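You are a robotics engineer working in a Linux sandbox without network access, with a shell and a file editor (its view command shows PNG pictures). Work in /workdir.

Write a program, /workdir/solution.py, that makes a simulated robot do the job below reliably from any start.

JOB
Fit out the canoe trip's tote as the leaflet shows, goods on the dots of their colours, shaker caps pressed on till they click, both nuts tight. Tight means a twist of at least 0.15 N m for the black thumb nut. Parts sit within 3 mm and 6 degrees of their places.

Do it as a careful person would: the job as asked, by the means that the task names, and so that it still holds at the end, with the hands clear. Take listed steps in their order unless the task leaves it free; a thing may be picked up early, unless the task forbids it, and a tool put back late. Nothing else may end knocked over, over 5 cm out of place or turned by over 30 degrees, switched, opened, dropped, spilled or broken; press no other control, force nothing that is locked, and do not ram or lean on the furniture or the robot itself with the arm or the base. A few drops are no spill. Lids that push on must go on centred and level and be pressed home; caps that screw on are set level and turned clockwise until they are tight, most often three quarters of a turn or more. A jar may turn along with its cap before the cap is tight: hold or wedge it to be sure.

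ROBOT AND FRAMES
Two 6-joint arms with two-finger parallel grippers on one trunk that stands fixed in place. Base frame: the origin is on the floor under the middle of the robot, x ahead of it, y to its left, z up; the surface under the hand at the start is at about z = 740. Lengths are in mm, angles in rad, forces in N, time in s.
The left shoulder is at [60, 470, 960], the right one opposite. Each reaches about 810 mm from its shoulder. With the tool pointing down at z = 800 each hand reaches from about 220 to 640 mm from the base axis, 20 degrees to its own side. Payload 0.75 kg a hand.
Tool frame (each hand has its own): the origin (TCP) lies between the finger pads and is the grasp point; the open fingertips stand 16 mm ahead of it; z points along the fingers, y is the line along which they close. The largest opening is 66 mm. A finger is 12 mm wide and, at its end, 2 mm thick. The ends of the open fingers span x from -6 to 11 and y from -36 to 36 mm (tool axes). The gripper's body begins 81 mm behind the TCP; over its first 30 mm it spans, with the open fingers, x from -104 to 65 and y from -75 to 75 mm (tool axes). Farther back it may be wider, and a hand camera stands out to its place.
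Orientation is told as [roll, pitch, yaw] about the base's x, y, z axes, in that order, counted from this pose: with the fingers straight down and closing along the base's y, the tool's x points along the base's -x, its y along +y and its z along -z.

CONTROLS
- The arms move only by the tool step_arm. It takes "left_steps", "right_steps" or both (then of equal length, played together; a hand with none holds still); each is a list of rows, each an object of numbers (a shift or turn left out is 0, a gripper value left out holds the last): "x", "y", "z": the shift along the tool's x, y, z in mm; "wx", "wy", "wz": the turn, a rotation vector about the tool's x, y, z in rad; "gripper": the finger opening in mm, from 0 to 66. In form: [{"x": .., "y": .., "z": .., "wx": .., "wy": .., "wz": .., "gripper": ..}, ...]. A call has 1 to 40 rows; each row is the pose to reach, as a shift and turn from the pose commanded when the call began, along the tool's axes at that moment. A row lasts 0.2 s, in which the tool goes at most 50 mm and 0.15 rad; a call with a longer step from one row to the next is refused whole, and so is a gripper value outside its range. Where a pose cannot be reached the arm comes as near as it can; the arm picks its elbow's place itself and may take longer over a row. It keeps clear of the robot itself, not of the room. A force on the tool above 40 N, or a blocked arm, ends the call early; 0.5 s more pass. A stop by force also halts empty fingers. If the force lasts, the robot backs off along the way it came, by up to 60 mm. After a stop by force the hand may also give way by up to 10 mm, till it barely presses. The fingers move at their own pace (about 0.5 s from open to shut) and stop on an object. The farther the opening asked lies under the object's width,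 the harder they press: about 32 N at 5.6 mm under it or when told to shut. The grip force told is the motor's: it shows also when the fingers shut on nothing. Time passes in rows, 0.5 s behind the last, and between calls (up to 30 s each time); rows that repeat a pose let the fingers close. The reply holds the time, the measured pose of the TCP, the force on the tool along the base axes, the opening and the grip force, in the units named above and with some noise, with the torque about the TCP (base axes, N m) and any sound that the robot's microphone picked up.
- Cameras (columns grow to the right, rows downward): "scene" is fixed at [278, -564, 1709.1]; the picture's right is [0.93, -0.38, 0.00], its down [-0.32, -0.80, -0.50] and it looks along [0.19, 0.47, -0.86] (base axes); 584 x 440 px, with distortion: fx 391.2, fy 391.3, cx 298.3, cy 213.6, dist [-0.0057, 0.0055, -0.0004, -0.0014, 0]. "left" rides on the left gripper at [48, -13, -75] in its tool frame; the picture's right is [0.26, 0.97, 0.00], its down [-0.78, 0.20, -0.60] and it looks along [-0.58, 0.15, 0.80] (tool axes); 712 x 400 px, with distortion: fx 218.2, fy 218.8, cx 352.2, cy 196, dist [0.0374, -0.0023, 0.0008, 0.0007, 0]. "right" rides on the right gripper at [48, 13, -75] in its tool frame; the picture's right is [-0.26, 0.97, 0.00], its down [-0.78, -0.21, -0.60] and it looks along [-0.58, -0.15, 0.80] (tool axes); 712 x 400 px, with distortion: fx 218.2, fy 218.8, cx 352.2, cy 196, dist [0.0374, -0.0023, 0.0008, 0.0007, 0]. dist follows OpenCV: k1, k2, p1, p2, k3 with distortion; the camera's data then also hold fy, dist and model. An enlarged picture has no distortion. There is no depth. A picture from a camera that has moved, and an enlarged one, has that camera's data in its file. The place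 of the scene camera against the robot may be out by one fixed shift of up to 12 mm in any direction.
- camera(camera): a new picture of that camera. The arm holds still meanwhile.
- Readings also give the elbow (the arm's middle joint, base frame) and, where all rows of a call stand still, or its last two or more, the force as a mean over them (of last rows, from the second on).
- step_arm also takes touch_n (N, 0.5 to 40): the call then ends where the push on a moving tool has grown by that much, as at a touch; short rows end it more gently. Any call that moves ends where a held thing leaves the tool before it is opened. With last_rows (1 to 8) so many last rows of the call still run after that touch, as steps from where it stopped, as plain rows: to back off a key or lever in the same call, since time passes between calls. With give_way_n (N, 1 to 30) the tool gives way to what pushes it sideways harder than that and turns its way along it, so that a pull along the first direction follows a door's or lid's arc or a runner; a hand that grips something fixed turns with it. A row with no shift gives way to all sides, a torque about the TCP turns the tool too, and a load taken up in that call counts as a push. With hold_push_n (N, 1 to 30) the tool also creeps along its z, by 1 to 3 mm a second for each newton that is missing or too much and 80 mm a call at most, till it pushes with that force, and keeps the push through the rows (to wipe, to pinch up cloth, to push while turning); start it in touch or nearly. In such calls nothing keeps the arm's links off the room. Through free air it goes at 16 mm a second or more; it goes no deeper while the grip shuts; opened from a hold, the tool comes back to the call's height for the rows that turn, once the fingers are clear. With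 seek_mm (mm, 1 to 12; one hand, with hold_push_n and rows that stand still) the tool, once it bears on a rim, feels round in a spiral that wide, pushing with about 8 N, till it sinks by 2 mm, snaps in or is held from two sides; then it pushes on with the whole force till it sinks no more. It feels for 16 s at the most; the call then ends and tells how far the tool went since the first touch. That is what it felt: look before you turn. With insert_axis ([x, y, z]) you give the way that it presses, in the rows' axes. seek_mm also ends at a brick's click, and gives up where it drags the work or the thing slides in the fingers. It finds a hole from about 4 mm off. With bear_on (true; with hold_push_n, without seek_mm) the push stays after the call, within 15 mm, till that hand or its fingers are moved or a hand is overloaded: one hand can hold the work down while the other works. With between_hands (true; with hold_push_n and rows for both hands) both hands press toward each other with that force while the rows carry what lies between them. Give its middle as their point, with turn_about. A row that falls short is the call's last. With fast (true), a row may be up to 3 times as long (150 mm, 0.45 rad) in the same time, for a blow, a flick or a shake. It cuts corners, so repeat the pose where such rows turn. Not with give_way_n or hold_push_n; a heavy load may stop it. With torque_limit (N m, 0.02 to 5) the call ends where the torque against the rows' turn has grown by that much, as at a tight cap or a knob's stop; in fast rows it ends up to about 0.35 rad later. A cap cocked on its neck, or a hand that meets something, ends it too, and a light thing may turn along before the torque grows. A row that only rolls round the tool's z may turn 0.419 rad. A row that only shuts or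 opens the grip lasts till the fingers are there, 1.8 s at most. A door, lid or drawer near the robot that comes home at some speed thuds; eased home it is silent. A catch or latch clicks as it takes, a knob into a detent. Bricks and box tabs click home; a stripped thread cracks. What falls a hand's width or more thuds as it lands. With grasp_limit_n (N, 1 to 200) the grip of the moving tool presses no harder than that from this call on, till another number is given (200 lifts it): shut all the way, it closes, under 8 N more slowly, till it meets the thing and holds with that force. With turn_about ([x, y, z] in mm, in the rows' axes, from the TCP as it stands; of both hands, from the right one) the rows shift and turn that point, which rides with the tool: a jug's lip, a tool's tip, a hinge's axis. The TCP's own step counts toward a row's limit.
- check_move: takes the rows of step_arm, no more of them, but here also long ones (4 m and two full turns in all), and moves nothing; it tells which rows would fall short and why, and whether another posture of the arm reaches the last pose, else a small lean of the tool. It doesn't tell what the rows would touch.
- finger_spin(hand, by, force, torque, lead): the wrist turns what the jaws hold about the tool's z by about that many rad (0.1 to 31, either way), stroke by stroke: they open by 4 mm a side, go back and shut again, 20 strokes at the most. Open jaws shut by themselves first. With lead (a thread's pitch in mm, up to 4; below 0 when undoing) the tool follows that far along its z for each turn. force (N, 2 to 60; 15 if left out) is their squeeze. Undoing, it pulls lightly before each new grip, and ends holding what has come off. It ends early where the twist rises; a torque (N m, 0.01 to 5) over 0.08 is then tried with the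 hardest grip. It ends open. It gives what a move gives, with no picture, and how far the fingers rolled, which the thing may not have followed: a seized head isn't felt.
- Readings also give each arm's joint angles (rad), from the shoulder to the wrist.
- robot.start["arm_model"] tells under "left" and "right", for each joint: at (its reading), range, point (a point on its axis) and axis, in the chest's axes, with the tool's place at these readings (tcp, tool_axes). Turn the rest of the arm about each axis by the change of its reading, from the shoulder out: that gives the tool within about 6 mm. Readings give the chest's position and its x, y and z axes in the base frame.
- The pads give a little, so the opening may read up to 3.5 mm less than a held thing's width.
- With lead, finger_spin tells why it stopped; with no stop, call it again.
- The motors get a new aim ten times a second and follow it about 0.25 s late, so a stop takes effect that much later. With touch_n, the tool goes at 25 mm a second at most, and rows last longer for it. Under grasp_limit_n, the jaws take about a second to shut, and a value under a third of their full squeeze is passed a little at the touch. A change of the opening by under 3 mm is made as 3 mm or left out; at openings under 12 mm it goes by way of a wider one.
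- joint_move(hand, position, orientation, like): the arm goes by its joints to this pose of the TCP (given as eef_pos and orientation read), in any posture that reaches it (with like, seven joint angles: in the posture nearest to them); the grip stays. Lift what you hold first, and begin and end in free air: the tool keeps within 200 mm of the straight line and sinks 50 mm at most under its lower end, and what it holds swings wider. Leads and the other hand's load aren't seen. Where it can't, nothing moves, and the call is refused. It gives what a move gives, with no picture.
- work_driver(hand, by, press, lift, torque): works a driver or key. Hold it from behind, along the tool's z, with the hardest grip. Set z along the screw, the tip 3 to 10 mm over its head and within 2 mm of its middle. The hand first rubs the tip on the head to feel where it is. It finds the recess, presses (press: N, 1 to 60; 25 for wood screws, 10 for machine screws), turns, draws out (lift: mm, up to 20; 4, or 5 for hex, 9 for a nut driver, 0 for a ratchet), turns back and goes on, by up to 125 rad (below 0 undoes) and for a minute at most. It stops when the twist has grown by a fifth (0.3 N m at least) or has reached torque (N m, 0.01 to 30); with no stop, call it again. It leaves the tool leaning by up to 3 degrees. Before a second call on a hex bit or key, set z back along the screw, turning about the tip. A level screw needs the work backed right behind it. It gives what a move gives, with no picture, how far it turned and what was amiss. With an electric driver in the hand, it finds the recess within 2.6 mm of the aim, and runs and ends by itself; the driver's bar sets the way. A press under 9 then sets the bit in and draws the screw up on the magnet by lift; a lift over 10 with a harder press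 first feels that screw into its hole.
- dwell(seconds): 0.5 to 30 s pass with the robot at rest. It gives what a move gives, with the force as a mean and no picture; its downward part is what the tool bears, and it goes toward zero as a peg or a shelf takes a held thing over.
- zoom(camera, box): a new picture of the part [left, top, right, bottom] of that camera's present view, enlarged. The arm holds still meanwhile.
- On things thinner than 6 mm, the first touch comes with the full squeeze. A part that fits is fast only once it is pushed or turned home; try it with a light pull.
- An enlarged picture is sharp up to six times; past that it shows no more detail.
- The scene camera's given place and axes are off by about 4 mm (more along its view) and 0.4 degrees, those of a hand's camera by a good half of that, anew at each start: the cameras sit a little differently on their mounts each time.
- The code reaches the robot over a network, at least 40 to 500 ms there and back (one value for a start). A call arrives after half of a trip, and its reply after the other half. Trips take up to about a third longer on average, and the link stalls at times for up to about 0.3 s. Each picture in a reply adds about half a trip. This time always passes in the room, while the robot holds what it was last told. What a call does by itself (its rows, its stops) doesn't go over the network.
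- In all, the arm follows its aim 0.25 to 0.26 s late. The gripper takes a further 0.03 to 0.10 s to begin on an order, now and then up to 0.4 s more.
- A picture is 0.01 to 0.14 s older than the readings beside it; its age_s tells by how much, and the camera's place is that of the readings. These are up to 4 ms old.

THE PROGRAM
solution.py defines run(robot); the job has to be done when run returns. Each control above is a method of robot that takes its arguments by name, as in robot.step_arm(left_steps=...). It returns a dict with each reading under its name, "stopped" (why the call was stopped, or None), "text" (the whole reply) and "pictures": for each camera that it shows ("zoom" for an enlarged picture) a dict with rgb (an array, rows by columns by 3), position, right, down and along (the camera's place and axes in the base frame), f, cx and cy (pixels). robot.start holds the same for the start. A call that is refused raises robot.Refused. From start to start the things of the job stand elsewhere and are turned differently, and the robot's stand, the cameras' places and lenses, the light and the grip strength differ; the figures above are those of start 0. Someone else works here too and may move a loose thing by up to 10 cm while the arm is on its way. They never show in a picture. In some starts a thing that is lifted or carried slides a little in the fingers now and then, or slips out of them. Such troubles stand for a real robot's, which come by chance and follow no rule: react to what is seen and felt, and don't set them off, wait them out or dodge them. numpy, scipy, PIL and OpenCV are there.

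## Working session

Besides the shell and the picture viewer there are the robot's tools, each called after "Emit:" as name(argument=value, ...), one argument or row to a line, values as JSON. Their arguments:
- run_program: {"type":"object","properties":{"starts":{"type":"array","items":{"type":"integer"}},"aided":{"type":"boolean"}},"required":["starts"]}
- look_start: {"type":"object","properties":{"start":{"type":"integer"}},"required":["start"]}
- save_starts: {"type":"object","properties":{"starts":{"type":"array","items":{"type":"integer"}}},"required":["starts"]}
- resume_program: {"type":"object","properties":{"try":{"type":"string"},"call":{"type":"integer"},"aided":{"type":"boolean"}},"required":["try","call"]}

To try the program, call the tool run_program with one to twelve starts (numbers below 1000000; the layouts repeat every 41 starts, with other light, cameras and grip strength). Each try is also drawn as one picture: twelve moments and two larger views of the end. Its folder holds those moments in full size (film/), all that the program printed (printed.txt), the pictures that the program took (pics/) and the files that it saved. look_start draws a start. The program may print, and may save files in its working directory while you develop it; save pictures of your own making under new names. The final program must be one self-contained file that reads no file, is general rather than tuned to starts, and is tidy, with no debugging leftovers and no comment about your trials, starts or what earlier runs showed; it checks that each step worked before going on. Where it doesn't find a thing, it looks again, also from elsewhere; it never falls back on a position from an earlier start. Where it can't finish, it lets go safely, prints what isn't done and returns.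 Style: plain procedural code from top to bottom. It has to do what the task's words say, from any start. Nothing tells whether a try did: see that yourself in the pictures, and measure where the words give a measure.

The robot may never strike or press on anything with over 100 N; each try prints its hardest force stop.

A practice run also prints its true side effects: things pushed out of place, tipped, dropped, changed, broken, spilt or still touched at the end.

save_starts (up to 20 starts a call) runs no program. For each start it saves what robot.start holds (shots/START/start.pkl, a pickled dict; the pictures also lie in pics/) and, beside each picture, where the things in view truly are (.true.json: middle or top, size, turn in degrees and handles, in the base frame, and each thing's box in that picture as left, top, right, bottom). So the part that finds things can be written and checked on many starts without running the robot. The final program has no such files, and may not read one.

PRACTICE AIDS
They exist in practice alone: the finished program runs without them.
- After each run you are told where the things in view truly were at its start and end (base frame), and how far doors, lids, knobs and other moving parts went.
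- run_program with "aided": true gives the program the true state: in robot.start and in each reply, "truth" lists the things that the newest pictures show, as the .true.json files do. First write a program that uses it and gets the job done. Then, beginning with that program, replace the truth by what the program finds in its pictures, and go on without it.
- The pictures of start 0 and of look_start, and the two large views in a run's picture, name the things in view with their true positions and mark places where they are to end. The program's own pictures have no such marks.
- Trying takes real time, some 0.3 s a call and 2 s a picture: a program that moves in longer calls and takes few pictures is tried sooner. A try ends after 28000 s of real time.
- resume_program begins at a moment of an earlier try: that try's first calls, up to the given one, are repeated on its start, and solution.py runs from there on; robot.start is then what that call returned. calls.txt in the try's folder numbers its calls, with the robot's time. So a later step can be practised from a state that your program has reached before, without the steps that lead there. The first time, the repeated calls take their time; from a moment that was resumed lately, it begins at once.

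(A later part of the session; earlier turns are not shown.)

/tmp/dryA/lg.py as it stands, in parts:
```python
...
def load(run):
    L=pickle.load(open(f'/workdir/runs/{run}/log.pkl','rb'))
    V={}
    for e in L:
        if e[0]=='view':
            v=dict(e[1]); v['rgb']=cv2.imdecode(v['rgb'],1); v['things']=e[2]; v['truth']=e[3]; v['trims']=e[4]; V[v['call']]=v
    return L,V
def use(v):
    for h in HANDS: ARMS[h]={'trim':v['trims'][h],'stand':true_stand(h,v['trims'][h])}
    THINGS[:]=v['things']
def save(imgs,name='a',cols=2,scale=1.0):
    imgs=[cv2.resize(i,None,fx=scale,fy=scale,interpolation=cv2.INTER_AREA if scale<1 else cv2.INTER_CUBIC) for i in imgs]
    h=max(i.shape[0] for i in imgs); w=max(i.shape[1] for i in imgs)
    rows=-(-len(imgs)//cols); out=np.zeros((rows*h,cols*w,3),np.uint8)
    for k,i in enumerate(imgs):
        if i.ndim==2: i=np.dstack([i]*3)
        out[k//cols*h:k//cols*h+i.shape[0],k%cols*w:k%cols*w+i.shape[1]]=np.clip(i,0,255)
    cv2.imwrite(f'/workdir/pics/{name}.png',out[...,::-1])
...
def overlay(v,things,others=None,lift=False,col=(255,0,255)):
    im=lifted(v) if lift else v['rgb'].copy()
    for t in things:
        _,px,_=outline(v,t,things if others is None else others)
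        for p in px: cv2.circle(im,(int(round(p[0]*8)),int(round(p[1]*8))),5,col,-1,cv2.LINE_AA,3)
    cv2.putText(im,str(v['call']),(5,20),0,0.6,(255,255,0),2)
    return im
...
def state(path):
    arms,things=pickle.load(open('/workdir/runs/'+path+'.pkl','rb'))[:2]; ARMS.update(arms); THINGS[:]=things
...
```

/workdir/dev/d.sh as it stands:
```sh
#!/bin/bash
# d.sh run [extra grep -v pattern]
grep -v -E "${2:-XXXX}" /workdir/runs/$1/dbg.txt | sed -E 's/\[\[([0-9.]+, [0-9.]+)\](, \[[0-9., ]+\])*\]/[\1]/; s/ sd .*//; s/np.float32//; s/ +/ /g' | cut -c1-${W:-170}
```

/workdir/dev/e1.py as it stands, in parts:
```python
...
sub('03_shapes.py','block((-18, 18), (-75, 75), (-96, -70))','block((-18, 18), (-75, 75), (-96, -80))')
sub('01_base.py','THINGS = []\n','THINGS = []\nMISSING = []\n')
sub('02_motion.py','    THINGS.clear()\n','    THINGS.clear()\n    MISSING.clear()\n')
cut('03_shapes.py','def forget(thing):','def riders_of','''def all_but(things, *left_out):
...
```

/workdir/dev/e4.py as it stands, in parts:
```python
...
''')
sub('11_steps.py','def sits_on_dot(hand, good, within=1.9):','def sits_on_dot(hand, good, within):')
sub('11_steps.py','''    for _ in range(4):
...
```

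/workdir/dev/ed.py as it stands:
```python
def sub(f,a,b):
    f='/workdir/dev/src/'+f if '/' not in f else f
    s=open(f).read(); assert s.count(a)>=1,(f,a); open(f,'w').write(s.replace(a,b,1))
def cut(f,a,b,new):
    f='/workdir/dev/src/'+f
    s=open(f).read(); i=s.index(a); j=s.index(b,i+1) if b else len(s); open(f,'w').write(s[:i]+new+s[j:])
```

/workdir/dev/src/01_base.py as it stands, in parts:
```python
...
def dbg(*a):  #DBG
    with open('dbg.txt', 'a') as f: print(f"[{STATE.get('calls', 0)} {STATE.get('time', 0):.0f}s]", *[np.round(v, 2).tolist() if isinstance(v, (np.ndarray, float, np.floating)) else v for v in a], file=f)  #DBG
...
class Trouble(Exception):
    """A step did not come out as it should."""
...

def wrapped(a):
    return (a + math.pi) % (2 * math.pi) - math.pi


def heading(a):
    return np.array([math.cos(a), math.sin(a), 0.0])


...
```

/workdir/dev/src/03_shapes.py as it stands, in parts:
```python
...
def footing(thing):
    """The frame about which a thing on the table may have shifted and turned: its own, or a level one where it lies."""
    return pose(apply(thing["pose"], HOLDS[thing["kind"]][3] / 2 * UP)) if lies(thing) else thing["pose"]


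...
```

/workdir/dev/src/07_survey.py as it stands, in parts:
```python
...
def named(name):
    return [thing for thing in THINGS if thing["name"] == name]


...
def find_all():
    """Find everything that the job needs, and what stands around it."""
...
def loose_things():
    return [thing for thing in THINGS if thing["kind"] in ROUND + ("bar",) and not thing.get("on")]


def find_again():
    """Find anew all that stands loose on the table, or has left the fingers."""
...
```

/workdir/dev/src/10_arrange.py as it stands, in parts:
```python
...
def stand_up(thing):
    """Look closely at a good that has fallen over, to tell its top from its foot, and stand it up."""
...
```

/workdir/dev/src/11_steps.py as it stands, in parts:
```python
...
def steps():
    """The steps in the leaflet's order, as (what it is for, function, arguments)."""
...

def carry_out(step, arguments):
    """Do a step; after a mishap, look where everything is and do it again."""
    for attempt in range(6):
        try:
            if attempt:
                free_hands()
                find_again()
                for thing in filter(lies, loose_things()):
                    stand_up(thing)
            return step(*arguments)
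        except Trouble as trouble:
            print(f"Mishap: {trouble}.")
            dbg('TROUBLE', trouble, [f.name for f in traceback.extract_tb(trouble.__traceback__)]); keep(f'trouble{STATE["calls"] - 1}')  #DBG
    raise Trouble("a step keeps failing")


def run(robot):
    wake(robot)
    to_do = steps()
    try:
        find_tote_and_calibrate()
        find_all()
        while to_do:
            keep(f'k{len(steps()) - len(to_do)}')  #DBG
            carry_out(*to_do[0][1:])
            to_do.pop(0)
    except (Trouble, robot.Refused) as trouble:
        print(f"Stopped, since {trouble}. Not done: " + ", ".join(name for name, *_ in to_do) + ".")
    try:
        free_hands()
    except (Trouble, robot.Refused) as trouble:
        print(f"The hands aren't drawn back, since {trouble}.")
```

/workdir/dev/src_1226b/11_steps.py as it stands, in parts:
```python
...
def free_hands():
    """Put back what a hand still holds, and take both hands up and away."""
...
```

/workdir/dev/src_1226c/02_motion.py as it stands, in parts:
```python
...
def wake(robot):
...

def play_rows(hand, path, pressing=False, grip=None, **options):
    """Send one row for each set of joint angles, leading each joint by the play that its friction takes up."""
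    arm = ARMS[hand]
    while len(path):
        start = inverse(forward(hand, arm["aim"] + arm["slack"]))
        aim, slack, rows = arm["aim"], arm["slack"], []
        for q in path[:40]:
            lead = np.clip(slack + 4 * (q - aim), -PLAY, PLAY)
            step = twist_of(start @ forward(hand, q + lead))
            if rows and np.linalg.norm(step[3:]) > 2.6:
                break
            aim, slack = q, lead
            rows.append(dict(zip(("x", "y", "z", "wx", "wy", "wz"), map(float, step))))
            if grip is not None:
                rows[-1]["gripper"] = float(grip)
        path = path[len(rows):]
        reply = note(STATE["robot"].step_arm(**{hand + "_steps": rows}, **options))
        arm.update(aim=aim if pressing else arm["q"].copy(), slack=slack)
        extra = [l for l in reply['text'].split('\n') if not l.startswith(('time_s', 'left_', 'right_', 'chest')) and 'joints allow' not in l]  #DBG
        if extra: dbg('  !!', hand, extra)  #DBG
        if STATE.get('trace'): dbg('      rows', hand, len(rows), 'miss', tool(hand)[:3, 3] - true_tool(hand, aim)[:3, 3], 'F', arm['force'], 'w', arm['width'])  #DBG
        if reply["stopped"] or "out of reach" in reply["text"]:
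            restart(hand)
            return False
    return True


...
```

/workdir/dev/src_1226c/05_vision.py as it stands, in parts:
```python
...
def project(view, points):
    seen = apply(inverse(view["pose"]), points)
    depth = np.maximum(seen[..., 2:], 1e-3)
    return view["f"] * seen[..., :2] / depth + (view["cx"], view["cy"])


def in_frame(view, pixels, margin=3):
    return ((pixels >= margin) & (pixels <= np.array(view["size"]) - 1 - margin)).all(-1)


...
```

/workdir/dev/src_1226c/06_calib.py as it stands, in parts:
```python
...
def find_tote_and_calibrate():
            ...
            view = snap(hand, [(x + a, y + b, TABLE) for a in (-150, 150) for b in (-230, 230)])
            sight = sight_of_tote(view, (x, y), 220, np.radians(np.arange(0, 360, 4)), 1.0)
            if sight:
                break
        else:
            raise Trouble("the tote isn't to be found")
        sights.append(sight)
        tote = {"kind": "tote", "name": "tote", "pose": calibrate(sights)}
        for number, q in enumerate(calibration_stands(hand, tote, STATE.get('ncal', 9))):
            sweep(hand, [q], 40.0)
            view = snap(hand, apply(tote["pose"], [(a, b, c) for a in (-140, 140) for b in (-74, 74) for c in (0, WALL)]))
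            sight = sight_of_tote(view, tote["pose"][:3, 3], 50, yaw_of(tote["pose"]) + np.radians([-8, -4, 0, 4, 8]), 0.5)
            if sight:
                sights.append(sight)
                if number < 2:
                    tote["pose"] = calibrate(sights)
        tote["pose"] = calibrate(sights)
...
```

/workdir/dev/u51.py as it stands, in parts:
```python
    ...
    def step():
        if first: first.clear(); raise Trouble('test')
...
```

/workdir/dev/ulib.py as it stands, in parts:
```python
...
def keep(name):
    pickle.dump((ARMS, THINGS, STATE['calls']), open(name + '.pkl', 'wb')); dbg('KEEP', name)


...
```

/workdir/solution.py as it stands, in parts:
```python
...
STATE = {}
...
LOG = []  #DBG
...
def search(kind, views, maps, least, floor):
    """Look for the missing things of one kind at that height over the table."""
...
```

```bash
cd /workdir/dev; cp -r src src_1226d; python3 - <<'E'
from ed import *
sub('06_calib.py',"STATE.get('ncal', 9)","9")
sub('02_motion.py',"def play_rows(hand, path, pressing=False, grip=None, **options):","def play_rows(hand, path, pressing=False, **options):")
sub('02_motion.py','''            if grip is not None:
                rows[-1]["gripper"] = float(grip)
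''','')
E
grep -n "grip=" src/*.py; ./build.sh final; cat > lint.py <<'E'
import ast,re,collections
s=open('/workdir/solution.py').read(); t=ast.parse(s)
names=collections.Counter(n.id for n in ast.walk(t) if isinstance(n,ast.Name) and isinstance(n.ctx,ast.Load))
for n in t.body:
    if isinstance(n,ast.FunctionDef):
        if not names[n.name] and n.name!='run': print('unused func',n.name)
        loads={m.id for m in ast.walk(n) if isinstance(m,ast.Name) and isinstance(m.ctx,ast.Load)}
        for m in ast.walk(n):
            if isinstance(m,ast.Name) and isinstance(m.ctx,ast.Store) and m.id not in loads and m.id!='_': print('unused var',n.name,m.id)
            if isinstance(m,ast.arg) and m.arg not in loads: print('unused arg',n.name,m.arg)
    if isinstance(n,ast.Assign):
        for x in n.targets:
            if not names[x.id]: print('unused const',x.id)
    if isinstance(n,(ast.Import,ast.ImportFrom)):
        for a in n.names:
            if not names[(a.asname or a.name)]: print('unused import',a.name)
import builtins
defined={n.name for n in ast.walk(t) if isinstance(n,(ast.FunctionDef,ast.ClassDef))}|{n.id for n in ast.walk(t) if isinstance(n,ast.Name) and isinstance(n.ctx,ast.Store)}|{n.arg for n in ast.walk(t) if isinstance(n,ast.arg)}|{(a.asname or a.name) for n in ast.walk(t) if isinstance(n,(ast.Import,ast.ImportFrom)) for a in n.names}|{n.name for n in ast.walk(t) if isinstance(n,ast.ExceptHandler)}
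print('undefined',[n for n in names if n not in defined and not hasattr(builtins,n)])
L=s.split('\n'); print('long',[(i+1,len(l)) for i,l in enumerate(L) if len(l)>130]); print('>120:',sum(len(l)>120 for l in L))
for i in range(len(L)-3):
    if not any(L[i:i+3]): print('3 blank',i+1)
    if L[i+1].startswith(('def ','class ')) and (L[i] or L[i-1]) and not L[i].startswith('#'): print('def spacing',i+2)
print([ (i+1,l) for i,l in enumerate(L) if re.search(r"dbg|LOG|pickle|truth|open\(|STATE\['",l)])
keys=collections.Counter(re.findall(r'"([a-z ]+)"',s)); print([k for k,c in keys.items() if c==1])
E
python3 lint.py; cat /tmp/dryA/out.txt | tail -n +29 | cut -c1-220
```

```text
2390 ../solution.py
unused func wrapped
undefined []
long [(237, 132), (366, 134), (447, 132), (532, 133), (610, 133), (940, 138), (944, 133), (1027, 141), (1101, 135), (1179, 134), (1213, 140), (1269, 133), (1358, 138), (1581, 133), (1691, 148), (1923, 131), (2127, 131)]
>120: 65
def spacing 32
def spacing 2012
def spacing 2349
[]
['xyz', 'force', 'x', 'y', 'z', 'wx', 'wy', 'wz', 'stopped', 'out of reach', 'snap', 'right palm', 'stable', 'pictures', 'zoom', 'down', 'along', 'position', 'jac', 'there is no place for the tote where the hands reach all of it', 'no hand can slide the tote', 'the long divider', 'the check of the goods', 'the bar', 'starting', 'tightening', 'a step keeps failing']
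48 ok | tote ([355.0, 30.0], -90, 2.2) aside 1 tip 0 relays 2 worst (1.0, 'salt shaker') 35s (15, "the tote's place")
49 ok | tote ([361.0, -30.0], 90, 3.7) aside 1 tip 0 relays 1 worst (1.6, 'match tin') 21s (10, "the tote's place")
50 ok | tote ([385.0, 47.0], 92, 2.2) aside 1 tip 0 relays 4 worst (1.5, 'cinnamon shaker') 105s (80, "the tote's place")
51 ok | tote ([406.0, 10.0], 66, 2.7) aside 0 tip 0 relays 1 worst (1.7, 'chili shaker') 75s (57, "the tote's place")
```

```bash
cd /workdir/dev; python3 - <<'E'
from ed import *
cut('01_base.py','def wrapped(','def heading(','')
cut('11_steps.py','def carry_out(',None,'''def carry_out(step, arguments):
    """Do a step; after a mishap, look where everything is, stand up what has fallen over, and do it again."""
    for attempt in range(6):
        try:
            if attempt:
                free_hands()
                find_again()
                for thing in filter(lies, loose_things()):
                    stand_up(thing)
            return step(*arguments)
        except (Trouble, STATE["robot"].Refused) as trouble:
            print(f"Mishap: {trouble}.")
            dbg('TROUBLE', trouble, [f.name for f in traceback.extract_tb(trouble.__traceback__)]); keep(f'trouble{STATE["calls"] - 1}')  #DBG
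    raise Trouble("a step keeps failing")


def run(robot):
    wake(robot)
    to_do = steps()
    try:
        find_tote_and_calibrate()
        find_all()
        while to_do:
            keep(f'k{len(steps()) - len(to_do)}')  #DBG
            carry_out(*to_do[0][1:])
            to_do.pop(0)
    except Exception as trouble:
        dbg(traceback.format_exc()[-900:])  #DBG
        print(f"Stopped: {trouble}. Not done: " + ", ".join(name for name, *_ in to_do) + ".")
    try:
        free_hands()
    except Exception as trouble:
        dbg(traceback.format_exc()[-900:])  #DBG
        print(f"The hands aren't drawn back: {trouble}.")
''')
E
pkill -f dry3.py; grep -c " ok " /tmp/dryA/out.txt; grep -v " ok " /tmp/dryA/out.txt; ./build.sh ulib.py; OMP_NUM_THREADS=1 python3 dry3.py 9 | cut -c1-200
```

```text
33
2471 ../solution.py
9 ok | tote ([361.0, -30.0], 90, 3.6) aside 1 tip 0 relays 1 worst (1.3, 'oil flask') 28s (10, "the tote's place")
```

Emit:
run_program(
  starts=[43,46,51,57,54,49,53,55,50,42],
)

```text
start 43: the program ran to its end; ended at 1949 s after 986 calls; force stops 0; side effects: none; picture: runs/047_start43/film.png
truly, at the start (base frame, mm): plywood tote middle [471.0, 44.0, 828.0], turned 49.0 degrees; long divider middle [420.0, 270.0, 778.0], turned 0.0 degrees; short divider middle [420.0, 310.0, 778.0], turned 0.0 degrees; short divider middle [420.0, 350.0, 778.0], turned 0.0 degrees; short divider middle [420.0, 390.0, 778.0], turned 0.0 degrees; salt shaker middle [740.0, -184.0, 782.0], turned 7.0 degrees; pepper shaker middle [463.0, -428.0, 782.0], turned 60.0 degrees; cinnamon shaker middle [648.0, -184.0, 782.0], turned -91.0 degrees; chili shaker middle [381.0, -172.0, 782.0], turned -100.0 degrees; oil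 flask middle [429.0, -291.0, 797.0], turned -115.0 degrees; syrup flask middle [278.0, -325.0, 797.0], turned 82.0 degrees; soap flask middle [459.0, -205.0, 797.0], turned 91.0 degrees; match tin middle [558.0, -179.0, 787.0], turned -78.0 degrees; carrying bar middle [268.0, 80.0, 748.0], turned -86.0 degrees; shaker cap middle [270.0, -169.0, 747.0], turned -157.0 degrees; shaker cap middle [293.0, -253.0, 747.0], turned -13.0 degrees
truly, at the end (base frame, mm): plywood tote middle [322.0, 72.0, 828.0], turned 90.0 degrees; long divider middle [323.0, 72.0, 779.0], turned -90.0 degrees; short divider middle [323.0, 6.0, 779.0], turned 0.0 degrees; short divider middle [323.0, 72.0, 779.0], turned 0.0 degrees; short divider middle [322.0, 138.0, 779.0], turned 0.0 degrees; salt shaker middle [356.0, -27.0, 791.0], turned 137.0 degrees; pepper shaker middle [356.0, 39.0, 791.0], turned 99.0 degrees; cinnamon shaker middle [356.0, 105.0, 791.0], turned -22.0 degrees; chili shaker middle [355.0, 172.0, 791.0], turned 141.0 degrees; oil flask middle [291.0, -26.0, 806.0], turned -65.0 degrees; syrup flask middle [290.0, 40.0, 806.0], turned 113.0 degrees; soap flask middle [290.0, 106.0, 806.0], turned 121.0 degrees; match tin middle [289.0, 171.0, 796.0], turned -98.0 degrees; carrying bar middle [322.0, 72.0, 898.0], turned -90.0 degrees; shaker cap middle [356.0, 39.0, 831.0], turned -147.0 degrees; shaker cap middle [356.0, 105.0, 831.0], turned 67.0 degrees

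start 46: the program ran to its end; ended at 1144 s after 612 calls; force stops 0; side effects: none; picture: runs/047_start46/film.png
truly, at the start (base frame, mm): plywood tote middle [434.0, 13.0, 828.0], turned -91.0 degrees; long divider middle [420.0, 270.0, 778.0], turned 0.0 degrees; short divider middle [420.0, 310.0, 778.0], turned 0.0 degrees; short divider middle [420.0, 350.0, 778.0], turned 0.0 degrees; short divider middle [420.0, 390.0, 778.0], turned 0.0 degrees; salt shaker middle [401.0, -217.0, 782.0], turned -54.0 degrees; pepper shaker middle [553.0, -86.0, 782.0], turned -93.0 degrees; cinnamon shaker middle [518.0, -247.0, 782.0], turned 142.0 degrees; chili shaker middle [538.0, -366.0, 782.0], turned -115.0 degrees; oil flask middle [452.0, -449.0, 797.0], turned 132.0 degrees; syrup flask middle [454.0, -371.0, 797.0], turned -1.0 degrees; soap flask middle [375.0, -331.0, 797.0], turned -53.0 degrees; match tin middle [693.0, -174.0, 787.0], turned 122.0 degrees; carrying bar middle [290.0, 41.0, 748.0], turned 88.0 degrees; shaker cap middle [298.0, -173.0, 747.0], turned -76.0 degrees; shaker cap middle [283.0, -355.0, 747.0], turned -48.0 degrees
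truly, at the end (base frame, mm): plywood tote middle [364.0, 52.0, 828.0], turned -77.0 degrees; long divider middle [365.0, 52.0, 779.0], turned -77.0 degrees; short divider middle [379.0, -12.0, 779.0], turned 13.0 degrees; short divider middle [365.0, 52.0, 779.0], turned 13.0 degrees; short divider middle [350.0, 116.0, 779.0], turned 13.0 degrees; salt shaker middle [401.0, -217.0, 782.0], turned -54.0 degrees; pepper shaker middle [553.0, -86.0, 782.0], turned -93.0 degrees; cinnamon shaker middle [518.0, -247.0, 782.0], turned 142.0 degrees; chili shaker middle [538.0, -366.0, 782.0], turned -115.0 degrees; oil flask middle [374.0, 155.0, 806.0], turned -166.0 degrees; syrup flask middle [389.0, 92.0, 806.0], turned 11.0 degrees; soap flask middle [404.0, 28.0, 806.0], turned -21.0 degrees; match tin middle [679.0, -425.0, 764.0], turned 110.0 degrees; carrying bar middle [404.0, 452.0, 748.0], turned 180.0 degrees; shaker cap middle [298.0, -173.0, 747.0], turned -76.0 degrees; shaker cap middle [283.0, -355.0, 747.0], turned -48.0 degrees
Mishap: the right hand was stopped on its way.
Mishap: the right hand was stopped on its way.
Mishap: the match tin isn't where it was.
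Mishap: the match tin isn't where it was.
Mishap: the match tin isn't where it was.
Mishap: the match tin isn't where it was.
Stopped: a step keeps failing. Not done: the match tin, the pepper shaker, the cinnamon shaker, the salt shaker, the chili shaker, the pepper shaker's cap, the cinnamon shaker's cap, the salt shaker's cap, the chili shaker's cap, the check of the goods, the bar, starting the right nut, starting the left nut, tightening the right nut, tightening the left nut.

start 51: the program ran to its end; ended at 1847 s after 903 calls; force stops 0; side effects: none; picture: runs/047_start51/film.png
truly, at the start (base frame, mm): plywood tote middle [407.0, 44.0, 828.0], turned 93.0 degrees; long divider middle [420.0, 270.0, 778.0], turned 0.0 degrees; short divider middle [420.0, 310.0, 778.0], turned 0.0 degrees; short divider middle [420.0, 350.0, 778.0], turned 0.0 degrees; short divider middle [420.0, 390.0, 778.0], turned 0.0 degrees; salt shaker middle [468.0, -201.0, 782.0], turned -69.0 degrees; pepper shaker middle [547.0, 131.0, 782.0], turned -178.0 degrees; cinnamon shaker middle [332.0, -448.0, 782.0], turned 145.0 degrees; chili shaker middle [255.0, -427.0, 782.0], turned 101.0 degrees; oil flask middle [267.0, -327.0, 797.0], turned -137.0 degrees; syrup flask middle [556.0, -126.0, 797.0], turned -16.0 degrees; soap flask middle [546.0, -438.0, 797.0], turned 75.0 degrees; match tin middle [478.0, -360.0, 787.0], turned 129.0 degrees; carrying bar middle [269.0, 37.0, 748.0], turned -89.0 degrees; shaker cap middle [357.0, -162.0, 747.0], turned -109.0 degrees; shaker cap middle [265.0, -202.0, 747.0], turned -174.0 degrees
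truly, at the end (base frame, mm): plywood tote middle [323.0, 71.0, 828.0], turned 90.0 degrees; long divider middle [323.0, 71.0, 779.0], turned -90.0 degrees; short divider middle [324.0, 4.0, 779.0], turned 0.0 degrees; short divider middle [324.0, 70.0, 779.0], turned 0.0 degrees; short divider middle [323.0, 136.0, 779.0], turned 0.0 degrees; salt shaker middle [356.0, -28.0, 791.0], turned -48.0 degrees; pepper shaker middle [356.0, 38.0, 791.0], turned 163.0 degrees; cinnamon shaker middle [356.0, 104.0, 791.0], turned 162.0 degrees; chili shaker middle [356.0, 169.0, 791.0], turned 84.0 degrees; oil flask middle [291.0, -28.0, 806.0], turned -97.0 degrees; syrup flask middle [291.0, 38.0, 806.0], turned 11.0 degrees; soap flask middle [290.0, 103.0, 806.0], turned 145.0 degrees; match tin middle [290.0, 170.0, 796.0], turned -125.0 degrees; carrying bar middle [323.0, 71.0, 898.0], turned -90.0 degrees; shaker cap middle [356.0, 38.0, 831.0], turned -110.0 degrees; shaker cap middle [356.0, 104.0, 831.0], turned 177.0 degrees

start 57: the program ran to its end; ended at 2009 s after 957 calls; force stops 0; side effects: none; picture: runs/047_start57/film.png
truly, at the start (base frame, mm): plywood tote middle [496.0, 66.0, 828.0], turned 91.0 degrees; long divider middle [420.0, 270.0, 778.0], turned 0.0 degrees; short divider middle [420.0, 310.0, 778.0], turned 0.0 degrees; short divider middle [420.0, 350.0, 778.0], turned 0.0 degrees; short divider middle [420.0, 390.0, 778.0], turned 0.0 degrees; salt shaker middle [383.0, -248.0, 782.0], turned -172.0 degrees; pepper shaker middle [629.0, -428.0, 782.0], turned -26.0 degrees; cinnamon shaker middle [706.0, -302.0, 782.0], turned -104.0 degrees; chili shaker middle [544.0, -161.0, 782.0], turned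 -99.0 degrees; oil flask middle [408.0, -334.0, 797.0], turned -77.0 degrees; syrup flask middle [541.0, -245.0, 797.0], turned -129.0 degrees; soap flask middle [522.0, -334.0, 797.0], turned -94.0 degrees; match tin middle [695.0, -226.0, 787.0], turned -10.0 degrees; carrying bar middle [313.0, 16.0, 748.0], turned 92.0 degrees; shaker cap middle [282.0, -251.0, 747.0], turned -110.0 degrees; shaker cap middle [276.0, -341.0, 747.0], turned -133.0 degrees
truly, at the end (base frame, mm): plywood tote middle [322.0, 74.0, 828.0], turned 90.0 degrees; long divider middle [322.0, 74.0, 779.0], turned -90.0 degrees; short divider middle [323.0, 8.0, 779.0], turned 0.0 degrees; short divider middle [322.0, 74.0, 779.0], turned 0.0 degrees; short divider middle [322.0, 140.0, 779.0], turned 0.0 degrees; salt shaker middle [355.0, -26.0, 791.0], turned -162.0 degrees; pepper shaker middle [355.0, 41.0, 791.0], turned 26.0 degrees; cinnamon shaker middle [355.0, 107.0, 791.0], turned -34.0 degrees; oil flask middle [290.0, -24.0, 806.0], turned -26.0 degrees; syrup flask middle [289.0, 42.0, 806.0], turned -88.0 degrees; soap flask middle [289.0, 106.0, 806.0], turned -44.0 degrees; match tin middle [288.0, 175.0, 796.0], turned 50.0 degrees; carrying bar middle [322.0, 73.0, 898.0], turned 90.0 degrees; shaker cap middle [355.0, 41.0, 831.0], turned -100.0 degrees; shaker cap middle [355.0, 107.0, 831.0], turned -160.0 degrees; shaker cap middle [355.0, -26.0, 831.0], turned 126.0 degrees

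start 54: the program ran to its end; ended at 1935 s after 995 calls; force stops 0; side effects: none; picture: runs/047_start54/film.png
truly, at the start (base frame, mm): plywood tote middle [514.0, 54.0, 828.0], turned 86.0 degrees; long divider middle [420.0, 270.0, 778.0], turned 0.0 degrees; short divider middle [420.0, 310.0, 778.0], turned 0.0 degrees; short divider middle [420.0, 350.0, 778.0], turned 0.0 degrees; short divider middle [420.0, 390.0, 778.0], turned 0.0 degrees; salt shaker middle [353.0, -35.0, 782.0], turned -69.0 degrees; pepper shaker middle [692.0, -351.0, 782.0], turned -3.0 degrees; cinnamon shaker middle [396.0, -484.0, 782.0], turned -24.0 degrees; chili shaker middle [346.0, 104.0, 782.0], turned -86.0 degrees; oil flask middle [316.0, -308.0, 797.0], turned -25.0 degrees; syrup flask middle [599.0, -185.0, 797.0], turned -92.0 degrees; soap flask middle [531.0, -263.0, 797.0], turned -82.0 degrees; match tin middle [428.0, -259.0, 787.0], turned -25.0 degrees; carrying bar middle [259.0, 85.0, 748.0], turned -93.0 degrees; shaker cap middle [511.0, -160.0, 747.0], turned 127.0 degrees; shaker cap middle [426.0, -164.0, 747.0], turned -36.0 degrees
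truly, at the end (base frame, mm): plywood tote middle [402.0, 70.0, 828.0], turned 67.0 degrees; long divider middle [402.0, 70.0, 779.0], turned -113.0 degrees; short divider middle [376.0, 9.0, 779.0], turned -23.0 degrees; short divider middle [402.0, 70.0, 779.0], turned -23.0 degrees; short divider middle [429.0, 130.0, 779.0], turned -23.0 degrees; salt shaker middle [393.0, -33.0, 791.0], turned -123.0 degrees; pepper shaker middle [419.0, 27.0, 791.0], turned 63.0 degrees; cinnamon shaker middle [445.0, 86.0, 791.0], turned -9.0 degrees; chili shaker middle [472.0, 147.0, 791.0], turned 50.0 degrees; oil flask middle [333.0, -7.0, 806.0], turned 7.0 degrees; syrup flask middle [359.0, 53.0, 806.0], turned -60.0 degrees; soap flask middle [385.0, 114.0, 806.0], turned -46.0 degrees; match tin middle [412.0, 173.0, 796.0], turned 71.0 degrees; carrying bar middle [403.0, 69.0, 898.0], turned -113.0 degrees; shaker cap middle [445.0, 86.0, 831.0], turned 154.0 degrees; shaker cap middle [419.0, 27.0, 831.0], turned -21.0 degrees
Mishap: the left hand was stopped on its way.

start 49: the program ran to its end; ended at 1866 s after 1024 calls; force stops 0; side effects: none; picture: runs/047_start49/film.png
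truly, at the start (base frame, mm): plywood tote middle [457.0, 26.0, 828.0], turned -92.0 degrees; long divider middle [470.0, 220.0, 778.0], turned 0.0 degrees; short divider middle [470.0, 260.0, 778.0], turned 0.0 degrees; short divider middle [470.0, 300.0, 778.0], turned 0.0 degrees; short divider middle [470.0, 340.0, 778.0], turned 0.0 degrees; salt shaker middle [426.0, -207.0, 782.0], turned -80.0 degrees; pepper shaker middle [550.0, -229.0, 782.0], turned 67.0 degrees; cinnamon shaker middle [573.0, -386.0, 782.0], turned -35.0 degrees; chili shaker middle [588.0, -29.0, 782.0], turned 128.0 degrees; oil flask middle [409.0, -473.0, 797.0], turned -11.0 degrees; syrup flask middle [585.0, -510.0, 797.0], turned 144.0 degrees; soap flask middle [650.0, -167.0, 797.0], turned -51.0 degrees; match tin middle [685.0, -312.0, 787.0], turned -93.0 degrees; carrying bar middle [329.0, -21.0, 748.0], turned -89.0 degrees; shaker cap middle [339.0, -225.0, 747.0], turned -98.0 degrees; shaker cap middle [350.0, -328.0, 747.0], turned -79.0 degrees
truly, at the end (base frame, mm): plywood tote middle [393.0, 30.0, 828.0], turned -102.0 degrees; long divider middle [393.0, 30.0, 779.0], turned -102.0 degrees; short divider middle [379.0, -35.0, 779.0], turned 168.0 degrees; short divider middle [393.0, 30.0, 779.0], turned -12.0 degrees; short divider middle [407.0, 94.0, 779.0], turned -12.0 degrees; salt shaker middle [381.0, 135.0, 791.0], turned -53.0 degrees; pepper shaker middle [367.0, 70.0, 791.0], turned 95.0 degrees; cinnamon shaker middle [354.0, 5.0, 791.0], turned 3.0 degrees; chili shaker middle [340.0, -59.0, 791.0], turned 108.0 degrees; oil flask middle [447.0, 119.0, 806.0], turned 99.0 degrees; syrup flask middle [431.0, 56.0, 806.0], turned -158.0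 degrees; soap flask middle [418.0, -9.0, 806.0], turned -43.0 degrees; match tin middle [404.0, -74.0, 796.0], turned 176.0 degrees; carrying bar middle [393.0, 30.0, 898.0], turned -102.0 degrees; shaker cap middle [367.0, 70.0, 831.0], turned -80.0 degrees; shaker cap middle [354.0, 5.0, 831.0], turned -51.0 degrees
Mishap: the right hand was stopped on its way.

start 53: the program ran to its end; ended at 1461 s after 893 calls; force stops 0; side effects: none; picture: runs/047_start53/film.png
truly, at the start (base frame, mm): plywood tote middle [469.0, 68.0, 828.0], turned -87.0 degrees; long divider middle [470.0, 270.0, 778.0], turned 0.0 degrees; short divider middle [470.0, 310.0, 778.0], turned 0.0 degrees; short divider middle [470.0, 350.0, 778.0], turned 0.0 degrees; short divider middle [470.0, 390.0, 778.0], turned 0.0 degrees; salt shaker middle [697.0, -292.0, 782.0], turned 139.0 degrees; pepper shaker middle [502.0, -137.0, 782.0], turned -18.0 degrees; cinnamon shaker middle [527.0, -345.0, 782.0], turned 1.0 degrees; chili shaker middle [430.0, -216.0, 782.0], turned -42.0 degrees; oil flask middle [640.0, -405.0, 797.0], turned -147.0 degrees; syrup flask middle [621.0, -91.0, 797.0], turned 72.0 degrees; soap flask middle [612.0, -181.0, 797.0], turned 87.0 degrees; match tin middle [602.0, 29.0, 787.0], turned -30.0 degrees; carrying bar middle [334.0, 13.0, 748.0], turned -85.0 degrees; shaker cap middle [353.0, -206.0, 747.0], turned -79.0 degrees; shaker cap middle [424.0, -332.0, 747.0], turned -65.0 degrees
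truly, at the end (base frame, mm): plywood tote middle [361.0, 46.0, 828.0], turned -87.0 degrees; long divider middle [361.0, 46.0, 779.0], turned -87.0 degrees; short divider middle [365.0, -20.0, 779.0], turned 3.0 degrees; short divider middle [361.0, 46.0, 779.0], turned 3.0 degrees; short divider middle [358.0, 112.0, 779.0], turned 3.0 degrees; salt shaker middle [697.0, -292.0, 782.0], turned 139.0 degrees; pepper shaker middle [502.0, -137.0, 782.0], turned -18.0 degrees; cinnamon shaker middle [527.0, -345.0, 782.0], turned 1.0 degrees; chili shaker middle [430.0, -216.0, 782.0], turned -42.0 degrees; oil flask middle [558.0, -77.0, 797.0], turned 40.0 degrees; syrup flask middle [393.0, 81.0, 806.0], turned 114.0 degrees; soap flask middle [397.0, 14.0, 806.0], turned 120.0 degrees; match tin middle [602.0, 30.0, 787.0], turned -31.0 degrees; carrying bar middle [457.0, 526.0, 748.0], turned 0.0 degrees; shaker cap middle [353.0, -206.0, 747.0], turned -79.0 degrees; shaker cap middle [424.0, -332.0, 747.0], turned -65.0 degrees
Mishap: the right hand was stopped on its way.
Mishap: the oil flask isn't where it was.
Mishap: not to be found: oil flask.
Mishap: not to be found: oil flask.
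Mishap: not to be found: oil flask.
Mishap: not to be found: oil flask.
Stopped: a step keeps failing. Not done: the oil flask, the match tin, the pepper shaker, the cinnamon shaker, the salt shaker, the chili shaker, the pepper shaker's cap, the cinnamon shaker's cap, the salt shaker's cap, the chili shaker's cap, the check of the goods, the bar, starting the right nut, starting the left nut, tightening the right nut, tightening the left nut.

start 55: the program ran to its end; ended at 2005 s after 1032 calls; force stops 0; side effects: none; picture: runs/047_start55/film.png
truly, at the start (base frame, mm): plywood tote middle [506.0, 55.0, 828.0], turned -90.0 degrees; long divider middle [520.0, 270.0, 778.0], turned 0.0 degrees; short divider middle [520.0, 310.0, 778.0], turned 0.0 degrees; short divider middle [520.0, 350.0, 778.0], turned 0.0 degrees; short divider middle [520.0, 390.0, 778.0], turned 0.0 degrees; salt shaker middle [799.0, -288.0, 782.0], turned 66.0 degrees; pepper shaker middle [599.0, -338.0, 782.0], turned 174.0 degrees; cinnamon shaker middle [507.0, -155.0, 782.0], turned -173.0 degrees; chili shaker middle [373.0, -371.0, 782.0], turned 103.0 degrees; oil flask middle [554.0, -433.0, 797.0], turned -92.0 degrees; syrup flask middle [520.0, -269.0, 797.0], turned -10.0 degrees; soap flask middle [600.0, -236.0, 797.0], turned -52.0 degrees; match tin middle [632.0, -104.0, 787.0], turned 36.0 degrees; carrying bar middle [363.0, 37.0, 748.0], turned -88.0 degrees; shaker cap middle [402.0, -234.0, 747.0], turned 111.0 degrees; shaker cap middle [465.0, -444.0, 747.0], turned 61.0 degrees
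truly, at the end (base frame, mm): plywood tote middle [403.0, 84.0, 828.0], turned -91.0 degrees; long divider middle [403.0, 85.0, 779.0], turned -91.0 degrees; short divider middle [403.0, 18.0, 779.0], turned -1.0 degrees; short divider middle [403.0, 84.0, 779.0], turned -1.0 degrees; short divider middle [403.0, 150.0, 779.0], turned -1.0 degrees; salt shaker middle [372.0, 184.0, 791.0], turned -119.0 degrees; pepper shaker middle [370.0, 119.0, 791.0], turned -156.0 degrees; cinnamon shaker middle [370.0, 54.0, 791.0], turned -153.0 degrees; chili shaker middle [369.0, -14.0, 791.0], turned 94.0 degrees; oil flask middle [437.0, 184.0, 806.0], turned 38.0 degrees; syrup flask middle [436.0, 117.0, 806.0], turned 31.0 degrees; soap flask middle [435.0, 51.0, 806.0], turned -22.0 degrees; match tin middle [436.0, -15.0, 796.0], turned 25.0 degrees; carrying bar middle [403.0, 84.0, 898.0], turned -91.0 degrees; shaker cap middle [370.0, 119.0, 831.0], turned 111.0 degrees; shaker cap middle [372.0, 184.0, 831.0], turned 121.0 degrees
Mishap: the bar isn't where it was.

start 50: the program ran to its end; ended at 1980 s after 917 calls; force stops 0; side effects: none; picture: runs/047_start50/film.png
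truly, at the start (base frame, mm): plywood tote middle [482.0, -27.0, 828.0], turned 82.0 degrees; long divider middle [470.0, 170.0, 778.0], turned 0.0 degrees; short divider middle [470.0, 210.0, 778.0], turned 0.0 degrees; short divider middle [470.0, 250.0, 778.0], turned 0.0 degrees; short divider middle [470.0, 290.0, 778.0], turned 0.0 degrees; salt shaker middle [635.0, -212.0, 782.0], turned -39.0 degrees; pepper shaker middle [548.0, -239.0, 782.0], turned -81.0 degrees; cinnamon shaker middle [475.0, -258.0, 782.0], turned -96.0 degrees; chili shaker middle [315.0, -432.0, 782.0], turned -90.0 degrees; oil flask middle [728.0, -378.0, 797.0], turned -118.0 degrees; syrup flask middle [677.0, -493.0, 797.0], turned 5.0 degrees; soap flask middle [371.0, -542.0, 797.0], turned 138.0 degrees; match tin middle [601.0, -402.0, 787.0], turned -73.0 degrees; carrying bar middle [332.0, -52.0, 748.0], turned -88.0 degrees; shaker cap middle [396.0, -281.0, 747.0], turned -63.0 degrees; shaker cap middle [506.0, -354.0, 747.0], turned 148.0 degrees
truly, at the end (base frame, mm): plywood tote middle [352.0, -34.0, 828.0], turned 89.0 degrees; long divider middle [353.0, -34.0, 779.0], turned -91.0 degrees; short divider middle [351.0, -100.0, 779.0], turned -1.0 degrees; short divider middle [352.0, -34.0, 779.0], turned -1.0 degrees; short divider middle [354.0, 32.0, 779.0], turned -1.0 degrees; salt shaker middle [384.0, -133.0, 791.0], turned -160.0 degrees; pepper shaker middle [384.0, -67.0, 791.0], turned -22.0 degrees; cinnamon shaker middle [385.0, -1.0, 791.0], turned -37.0 degrees; chili shaker middle [386.0, 65.0, 791.0], turned -30.0 degrees; oil flask middle [318.0, -132.0, 806.0], turned -99.0 degrees; syrup flask middle [319.0, -65.0, 806.0], turned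 64.0 degrees; soap flask middle [321.0, 0.0, 806.0], turned -154.0 degrees; match tin middle [321.0, 65.0, 796.0], turned -13.0 degrees; carrying bar middle [353.0, -33.0, 898.0], turned -91.0 degrees; shaker cap middle [384.0, -67.0, 831.0], turned -44.0 degrees; shaker cap middle [385.0, -1.0, 831.0], turned -172.0 degrees

start 42: the program ran to its end; ended at 1934 s after 958 calls; force stops 0; side effects: none; picture: runs/047_start42/film.png
truly, at the start (base frame, mm): plywood tote middle [462.0, 4.0, 828.0], turned 88.0 degrees; long divider middle [470.0, 220.0, 778.0], turned 0.0 degrees; short divider middle [470.0, 260.0, 778.0], turned 0.0 degrees; short divider middle [470.0, 300.0, 778.0], turned 0.0 degrees; short divider middle [470.0, 340.0, 778.0], turned 0.0 degrees; salt shaker middle [492.0, -354.0, 782.0], turned -122.0 degrees; pepper shaker middle [610.0, -312.0, 782.0], turned 97.0 degrees; cinnamon shaker middle [346.0, -447.0, 782.0], turned 64.0 degrees; chili shaker middle [615.0, -81.0, 782.0], turned 133.0 degrees; oil flask middle [449.0, -224.0, 797.0], turned 171.0 degrees; syrup flask middle [718.0, -322.0, 797.0], turned -170.0 degrees; soap flask middle [315.0, -357.0, 797.0], turned 73.0 degrees; match tin middle [583.0, -483.0, 787.0], turned -84.0 degrees; carrying bar middle [339.0, 25.0, 748.0], turned -95.0 degrees; shaker cap middle [324.0, -185.0, 747.0], turned -51.0 degrees; shaker cap middle [448.0, -525.0, 747.0], turned 69.0 degrees
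truly, at the end (base frame, mm): plywood tote middle [375.0, 31.0, 828.0], turned 91.0 degrees; long divider middle [375.0, 30.0, 779.0], turned -89.0 degrees; short divider middle [375.0, -35.0, 779.0], turned 1.0 degrees; short divider middle [375.0, 31.0, 779.0], turned 1.0 degrees; short divider middle [374.0, 96.0, 779.0], turned 1.0 degrees; salt shaker middle [408.0, -68.0, 791.0], turned -93.0 degrees; pepper shaker middle [409.0, -2.0, 791.0], turned 164.0 degrees; cinnamon shaker middle [407.0, 64.0, 791.0], turned 75.0 degrees; chili shaker middle [407.0, 130.0, 791.0], turned 33.0 degrees; oil flask middle [343.0, -68.0, 806.0], turned -149.0 degrees; syrup flask middle [343.0, -2.0, 806.0], turned -130.0 degrees; soap flask middle [341.0, 64.0, 806.0], turned 113.0 degrees; match tin middle [341.0, 130.0, 796.0], turned -65.0 degrees; carrying bar middle [375.0, 31.0, 898.0], turned -89.0 degrees; shaker cap middle [409.0, -2.0, 831.0], turned -41.0 degrees; shaker cap middle [407.0, 130.0, 831.0], turned 109.0 degrees
```

```bash
cd /workdir/dev; W=170 ./d.sh 047_start46 "settle|lower|search (bar|cap|nut|shaker)|KEEP tr" | sed -n '/KEEP k8/,$p' | head -48; echo; W=170 ./d.sh 047_start53 "settle|lower|search (bar|cap|nut|shaker|tin)|KEEP tr" | sed -n '/KEEP k7/,$p' | head -34
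```

```text
[353 702s] KEEP k8
[353 702s] plan match tin right 0.87 30.0 True [599.13, -451.33, 740.0]
[356 715s] fit match tin 0.75 337 moved [0.66, 1.34, 0.24, -0.02, 0.04, 0.0]
[360 723s] gripped match tin 45.1 [2.14, 0.25, 1.71, -0.01, 0.38, 0.07]
[362 727s] !! right ['heard: thud', 'stopped in row 8 (right hand): the held thing left the tool; the commanded pose is now the measured one']
[362 727s] TROUBLE the right hand was stopped on its way ['carry_out', 'put_good', 'fetch', 'set_down', 'travel', 'follow']
[407 786s] search tin 0.0 [0.8100000023841858]
[407 786s] plan match tin right 0.76 30.0 True [599.13, -451.33, 740.0]
[409 801s] fit match tin 0.75 325 moved [0.13, 1.08, 0.15, -0.06, 0.06, 0.0]
[414 816s] gripped match tin 45.4 [1.19, -0.49, 2.08, 0.42, -0.28, -0.18]
[416 823s] !! right ['heard: thud', 'stopped in row 27 (right hand): the held thing left the tool; the commanded pose is now the measured one']
[416 823s] TROUBLE the right hand was stopped on its way ['carry_out', 'put_good', 'fetch', 'set_down', 'travel', 'follow']
[462 884s] search tin 0.0 []
[462 884s] search tin 9.0 []
[462 884s] either way match tin [0.04, 0.03, -0.02, 0.0] [238.73, 110.17]
[462 884s] either way match tin [0.5, 0.32, 0.25, 0.21] [664.1, -442.08]
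[462 884s] either way match tin [0.09, 0.07, 0.1, 0.1] [236.97, -159.42]
[462 884s] either way match tin [0.17, 0.18, 0.24, 0.23] [251.03, 653.28]
[462 884s] either way match tin [0.11, 0.12, 0.14, 0.09] [291.88, -88.23]
[462 884s] either way match tin [0.27, 0.07, 0.11, 0.2] [235.46, 630.0]
[462 884s] either way match tin [0.1, 0.15, 0.09, 0.09] [285.89, -67.7]
[462 884s] search tin 0.0 []
[462 884s] search tin 9.0 []
[462 884s] either way match tin [0.04, 0.03, -0.02, 0.0] [238.73, 110.17]
[462 884s] either way match tin [0.5, 0.32, 0.25, 0.21] [664.1, -442.08]
[462 884s] either way match tin [0.09, 0.07, 0.1, 0.1] [236.97, -159.42]
[462 884s] either way match tin [0.17, 0.18, 0.24, 0.23] [251.03, 653.28]
[462 884s] either way match tin [0.11, 0.12, 0.14, 0.09] [291.88, -88.23]
[462 884s] either way match tin [0.27, 0.07, 0.11, 0.2] [235.46, 630.0]
[462 884s] either way match tin [0.1, 0.15, 0.09, 0.09] [285.89, -67.7]
[464 901s] either way match tin [0.43, 0.45, 0.43, 0.36] [641.45, -438.9]
[464 901s] stand up match tin right 0.24 90.0 [617.39, -407.48, 764.0]
[466 904s] fit match tin 0.36 293 moved [0.26, 0.17, 6.58, 0.12, -0.02, -0.0]
[466 904s] TROUBLE the match tin isn't where it was ['carry_out', 'stand_up', 'take', 'grasp', 'fit_standing']
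[510 962s] search tin 0.0 []
[510 962s] search tin 9.0 []
[510 962s] either way match tin [0.03, 0.04, 0.02, 0.05] [239.66, 96.32]
[510 962s] either way match tin [0.51, 0.26, 0.22, 0.2] [664.25, -443.33]
[510 962s] either way match tin [0.09, 0.08, 0.09, 0.11] [236.71, -173.24]
[510 962s] either way match tin [0.26, 0.16, 0.12, 0.2] [235.45, 629.95]
[510 962s] either way match tin [0.13, 0.19, 0.25, 0.23] [250.98, 653.5]
[510 962s] either way match tin [0.13, 0.08, 0.08, 0.13] [287.72, -74.43]
[510 962s] either way match tin [-0.12, 0.15, 0.19, -0.1] [229.97, -543.26]
[510 962s] search tin 0.0 []
[510 962s] search tin 9.0 []
[510 962s] either way match tin [0.03, 0.04, 0.02, 0.05] [239.66, 96.32]
[510 962s] either way match tin [0.51, 0.26, 0.22, 0.2] [664.25, -443.33]
[510 962s] either way match tin [0.09, 0.08, 0.09, 0.11] [236.71, -173.24]

[298 521s] KEEP k7
[298 521s] plan oil flask right 0.37 18.0 True [506.56, -0.24, 740.0]
[300 528s] fit oil flask 0.78 359 moved [-0.32, -0.48, 0.95, -0.1, 0.06, -0.0]
[303 533s] gripped oil flask 47.4 [-0.06, -0.17, 2.15, 0.2, -0.1, 0.24]
[305 542s] !! right ['heard: thud', 'stopped in row 32 (right hand): the held thing left the tool; the commanded pose is now the measured one']
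[305 542s] TROUBLE the right hand was stopped on its way ['carry_out', 'put_good', 'fetch', 'set_down', 'travel', 'follow']
[353 602s] search flask 0.0 []
[353 602s] search flask 9.0 []
[353 602s] either way oil flask [0.49, 0.46, 0.48, 0.48] [562.95, -15.11]
[353 602s] either way oil flask [-0.06, -0.14, -0.14, -0.04] [555.72, 480.8]
[353 602s] either way oil flask [-0.2, -0.19, -0.1, -0.11] [286.49, 378.15]
[353 602s] either way oil flask [-0.25, -0.2, -0.08, -0.08] [283.7, -551.56]
[353 602s] either way oil flask [-0.2, -0.17, -0.27, -0.19] [374.33, 344.04]
[353 602s] search flask 0.0 []
[353 602s] search flask 9.0 []
[353 602s] either way oil flask [0.49, 0.46, 0.48, 0.48] [562.95, -15.11]
[353 602s] either way oil flask [-0.06, -0.14, -0.14, -0.04] [555.72, 480.8]
[353 602s] either way oil flask [-0.2, -0.19, -0.1, -0.11] [286.49, 378.15]
[353 602s] either way oil flask [-0.25, -0.2, -0.08, -0.08] [283.7, -551.56]
[353 602s] either way oil flask [-0.2, -0.17, -0.27, -0.19] [374.33, 344.04]
[355 621s] either way oil flask [0.35, 0.35, 0.33, 0.21] [581.35, -19.46]
[355 621s] stand up oil flask left 4.33 57.0 [556.28, -75.43, 740.0]
[358 630s] fit oil flask 0.42 325 moved [0.74, 0.28, 3.29, -0.0, 0.05, -0.0]
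[363 640s] gripped oil flask 48.0 [0.23, -0.06, 0.52, 0.14, -0.01, 0.09]
[367 651s] held oil flask [0.45, 354.0] 0.0 slid [0.0, 0.07, 0.35, -0.23, 0.49, -0.34] base [0.0, 0.07, 0.35, -0.23, 0.49, -0.34]
[367 651s] held oil flask [0.44, 353.0] 0.0 slid [0.01, 0.12, 0.44, -0.24, 0.41, -0.35] base [0.01, 0.04, 0.09, -0.01, -0.08, -0.01]
[384 689s] plan oil flask right 0.35 18.0 True [506.56, -0.24, 740.0]
[387 702s] fit oil flask 0.23 366 moved [-1.44, 4.03, 0.47, -0.01, -0.04, 0.0]
[387 702s] TROUBLE the oil flask isn't where it was ['carry_out', 'put_good', 'fetch', 'take', 'grasp', 'fit_standing']
[431 756s] search flask 0.0 []
[431 756s] search flask 9.0 []
[431 756s] either way oil flask [-0.06, -0.15, -0.14, -0.04] [555.07, 481.29]
[431 756s] either way oil flask [-0.24, -0.22, -0.09, -0.08] [283.59, -550.81]
[431 756s] either way oil flask [-0.2, -0.21, -0.12, -0.14] [286.47, 368.52]
```

```bash
cd /workdir/dev; cat > q30.py <<'E'
from lg import *
ims=[]
def crop(v,P,r0,things=()):
    p=project(v,np.array([P],float))[0]; r=int(v['f']*r0/np.linalg.norm(v['pose'][:3,3]-P))
    im=overlay(v,things) if things else v['rgb']
    return cv2.resize(cv2.getRectSubPix(im,(2*r,2*r),tuple(p)),(300,300),interpolation=cv2.INTER_CUBIC)
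L,V=load('047_start46'); use(V[464]); state('047_start46/trouble465'); t=named('match tin')
vs=[V[c] for c in V if 417<c<=462 and in_frame(V[c],project(V[c],np.array([[679,-425,764.]])),10)[0]]
print(len(vs),footing(t[0])[:3,3],t[0]['pose'][:3,2])
ims+=[crop(v,(679,-425,764),90) for v in vs[:2]]+[crop(V[464],(660,-430,764),90,t),crop(V[466],(660,-430,764),90,t)]
L,V=load('047_start53'); state('047_start53/trouble386'); t=named('oil flask')
ims+=[crop(V[355],(570,-17,764),90),crop(V[358],(570,-17,764),90),crop(V[367],(558,-77,830),90),crop(V[387],(558,-77,800),90,t)]
save(ims,'a',4,1.0)
E
python3 q30.py
```

```text
9 [ 646.42475633 -437.13742906  763.86652238] [9.42192299e-01 3.35072637e-01 2.67998165e-11]
```

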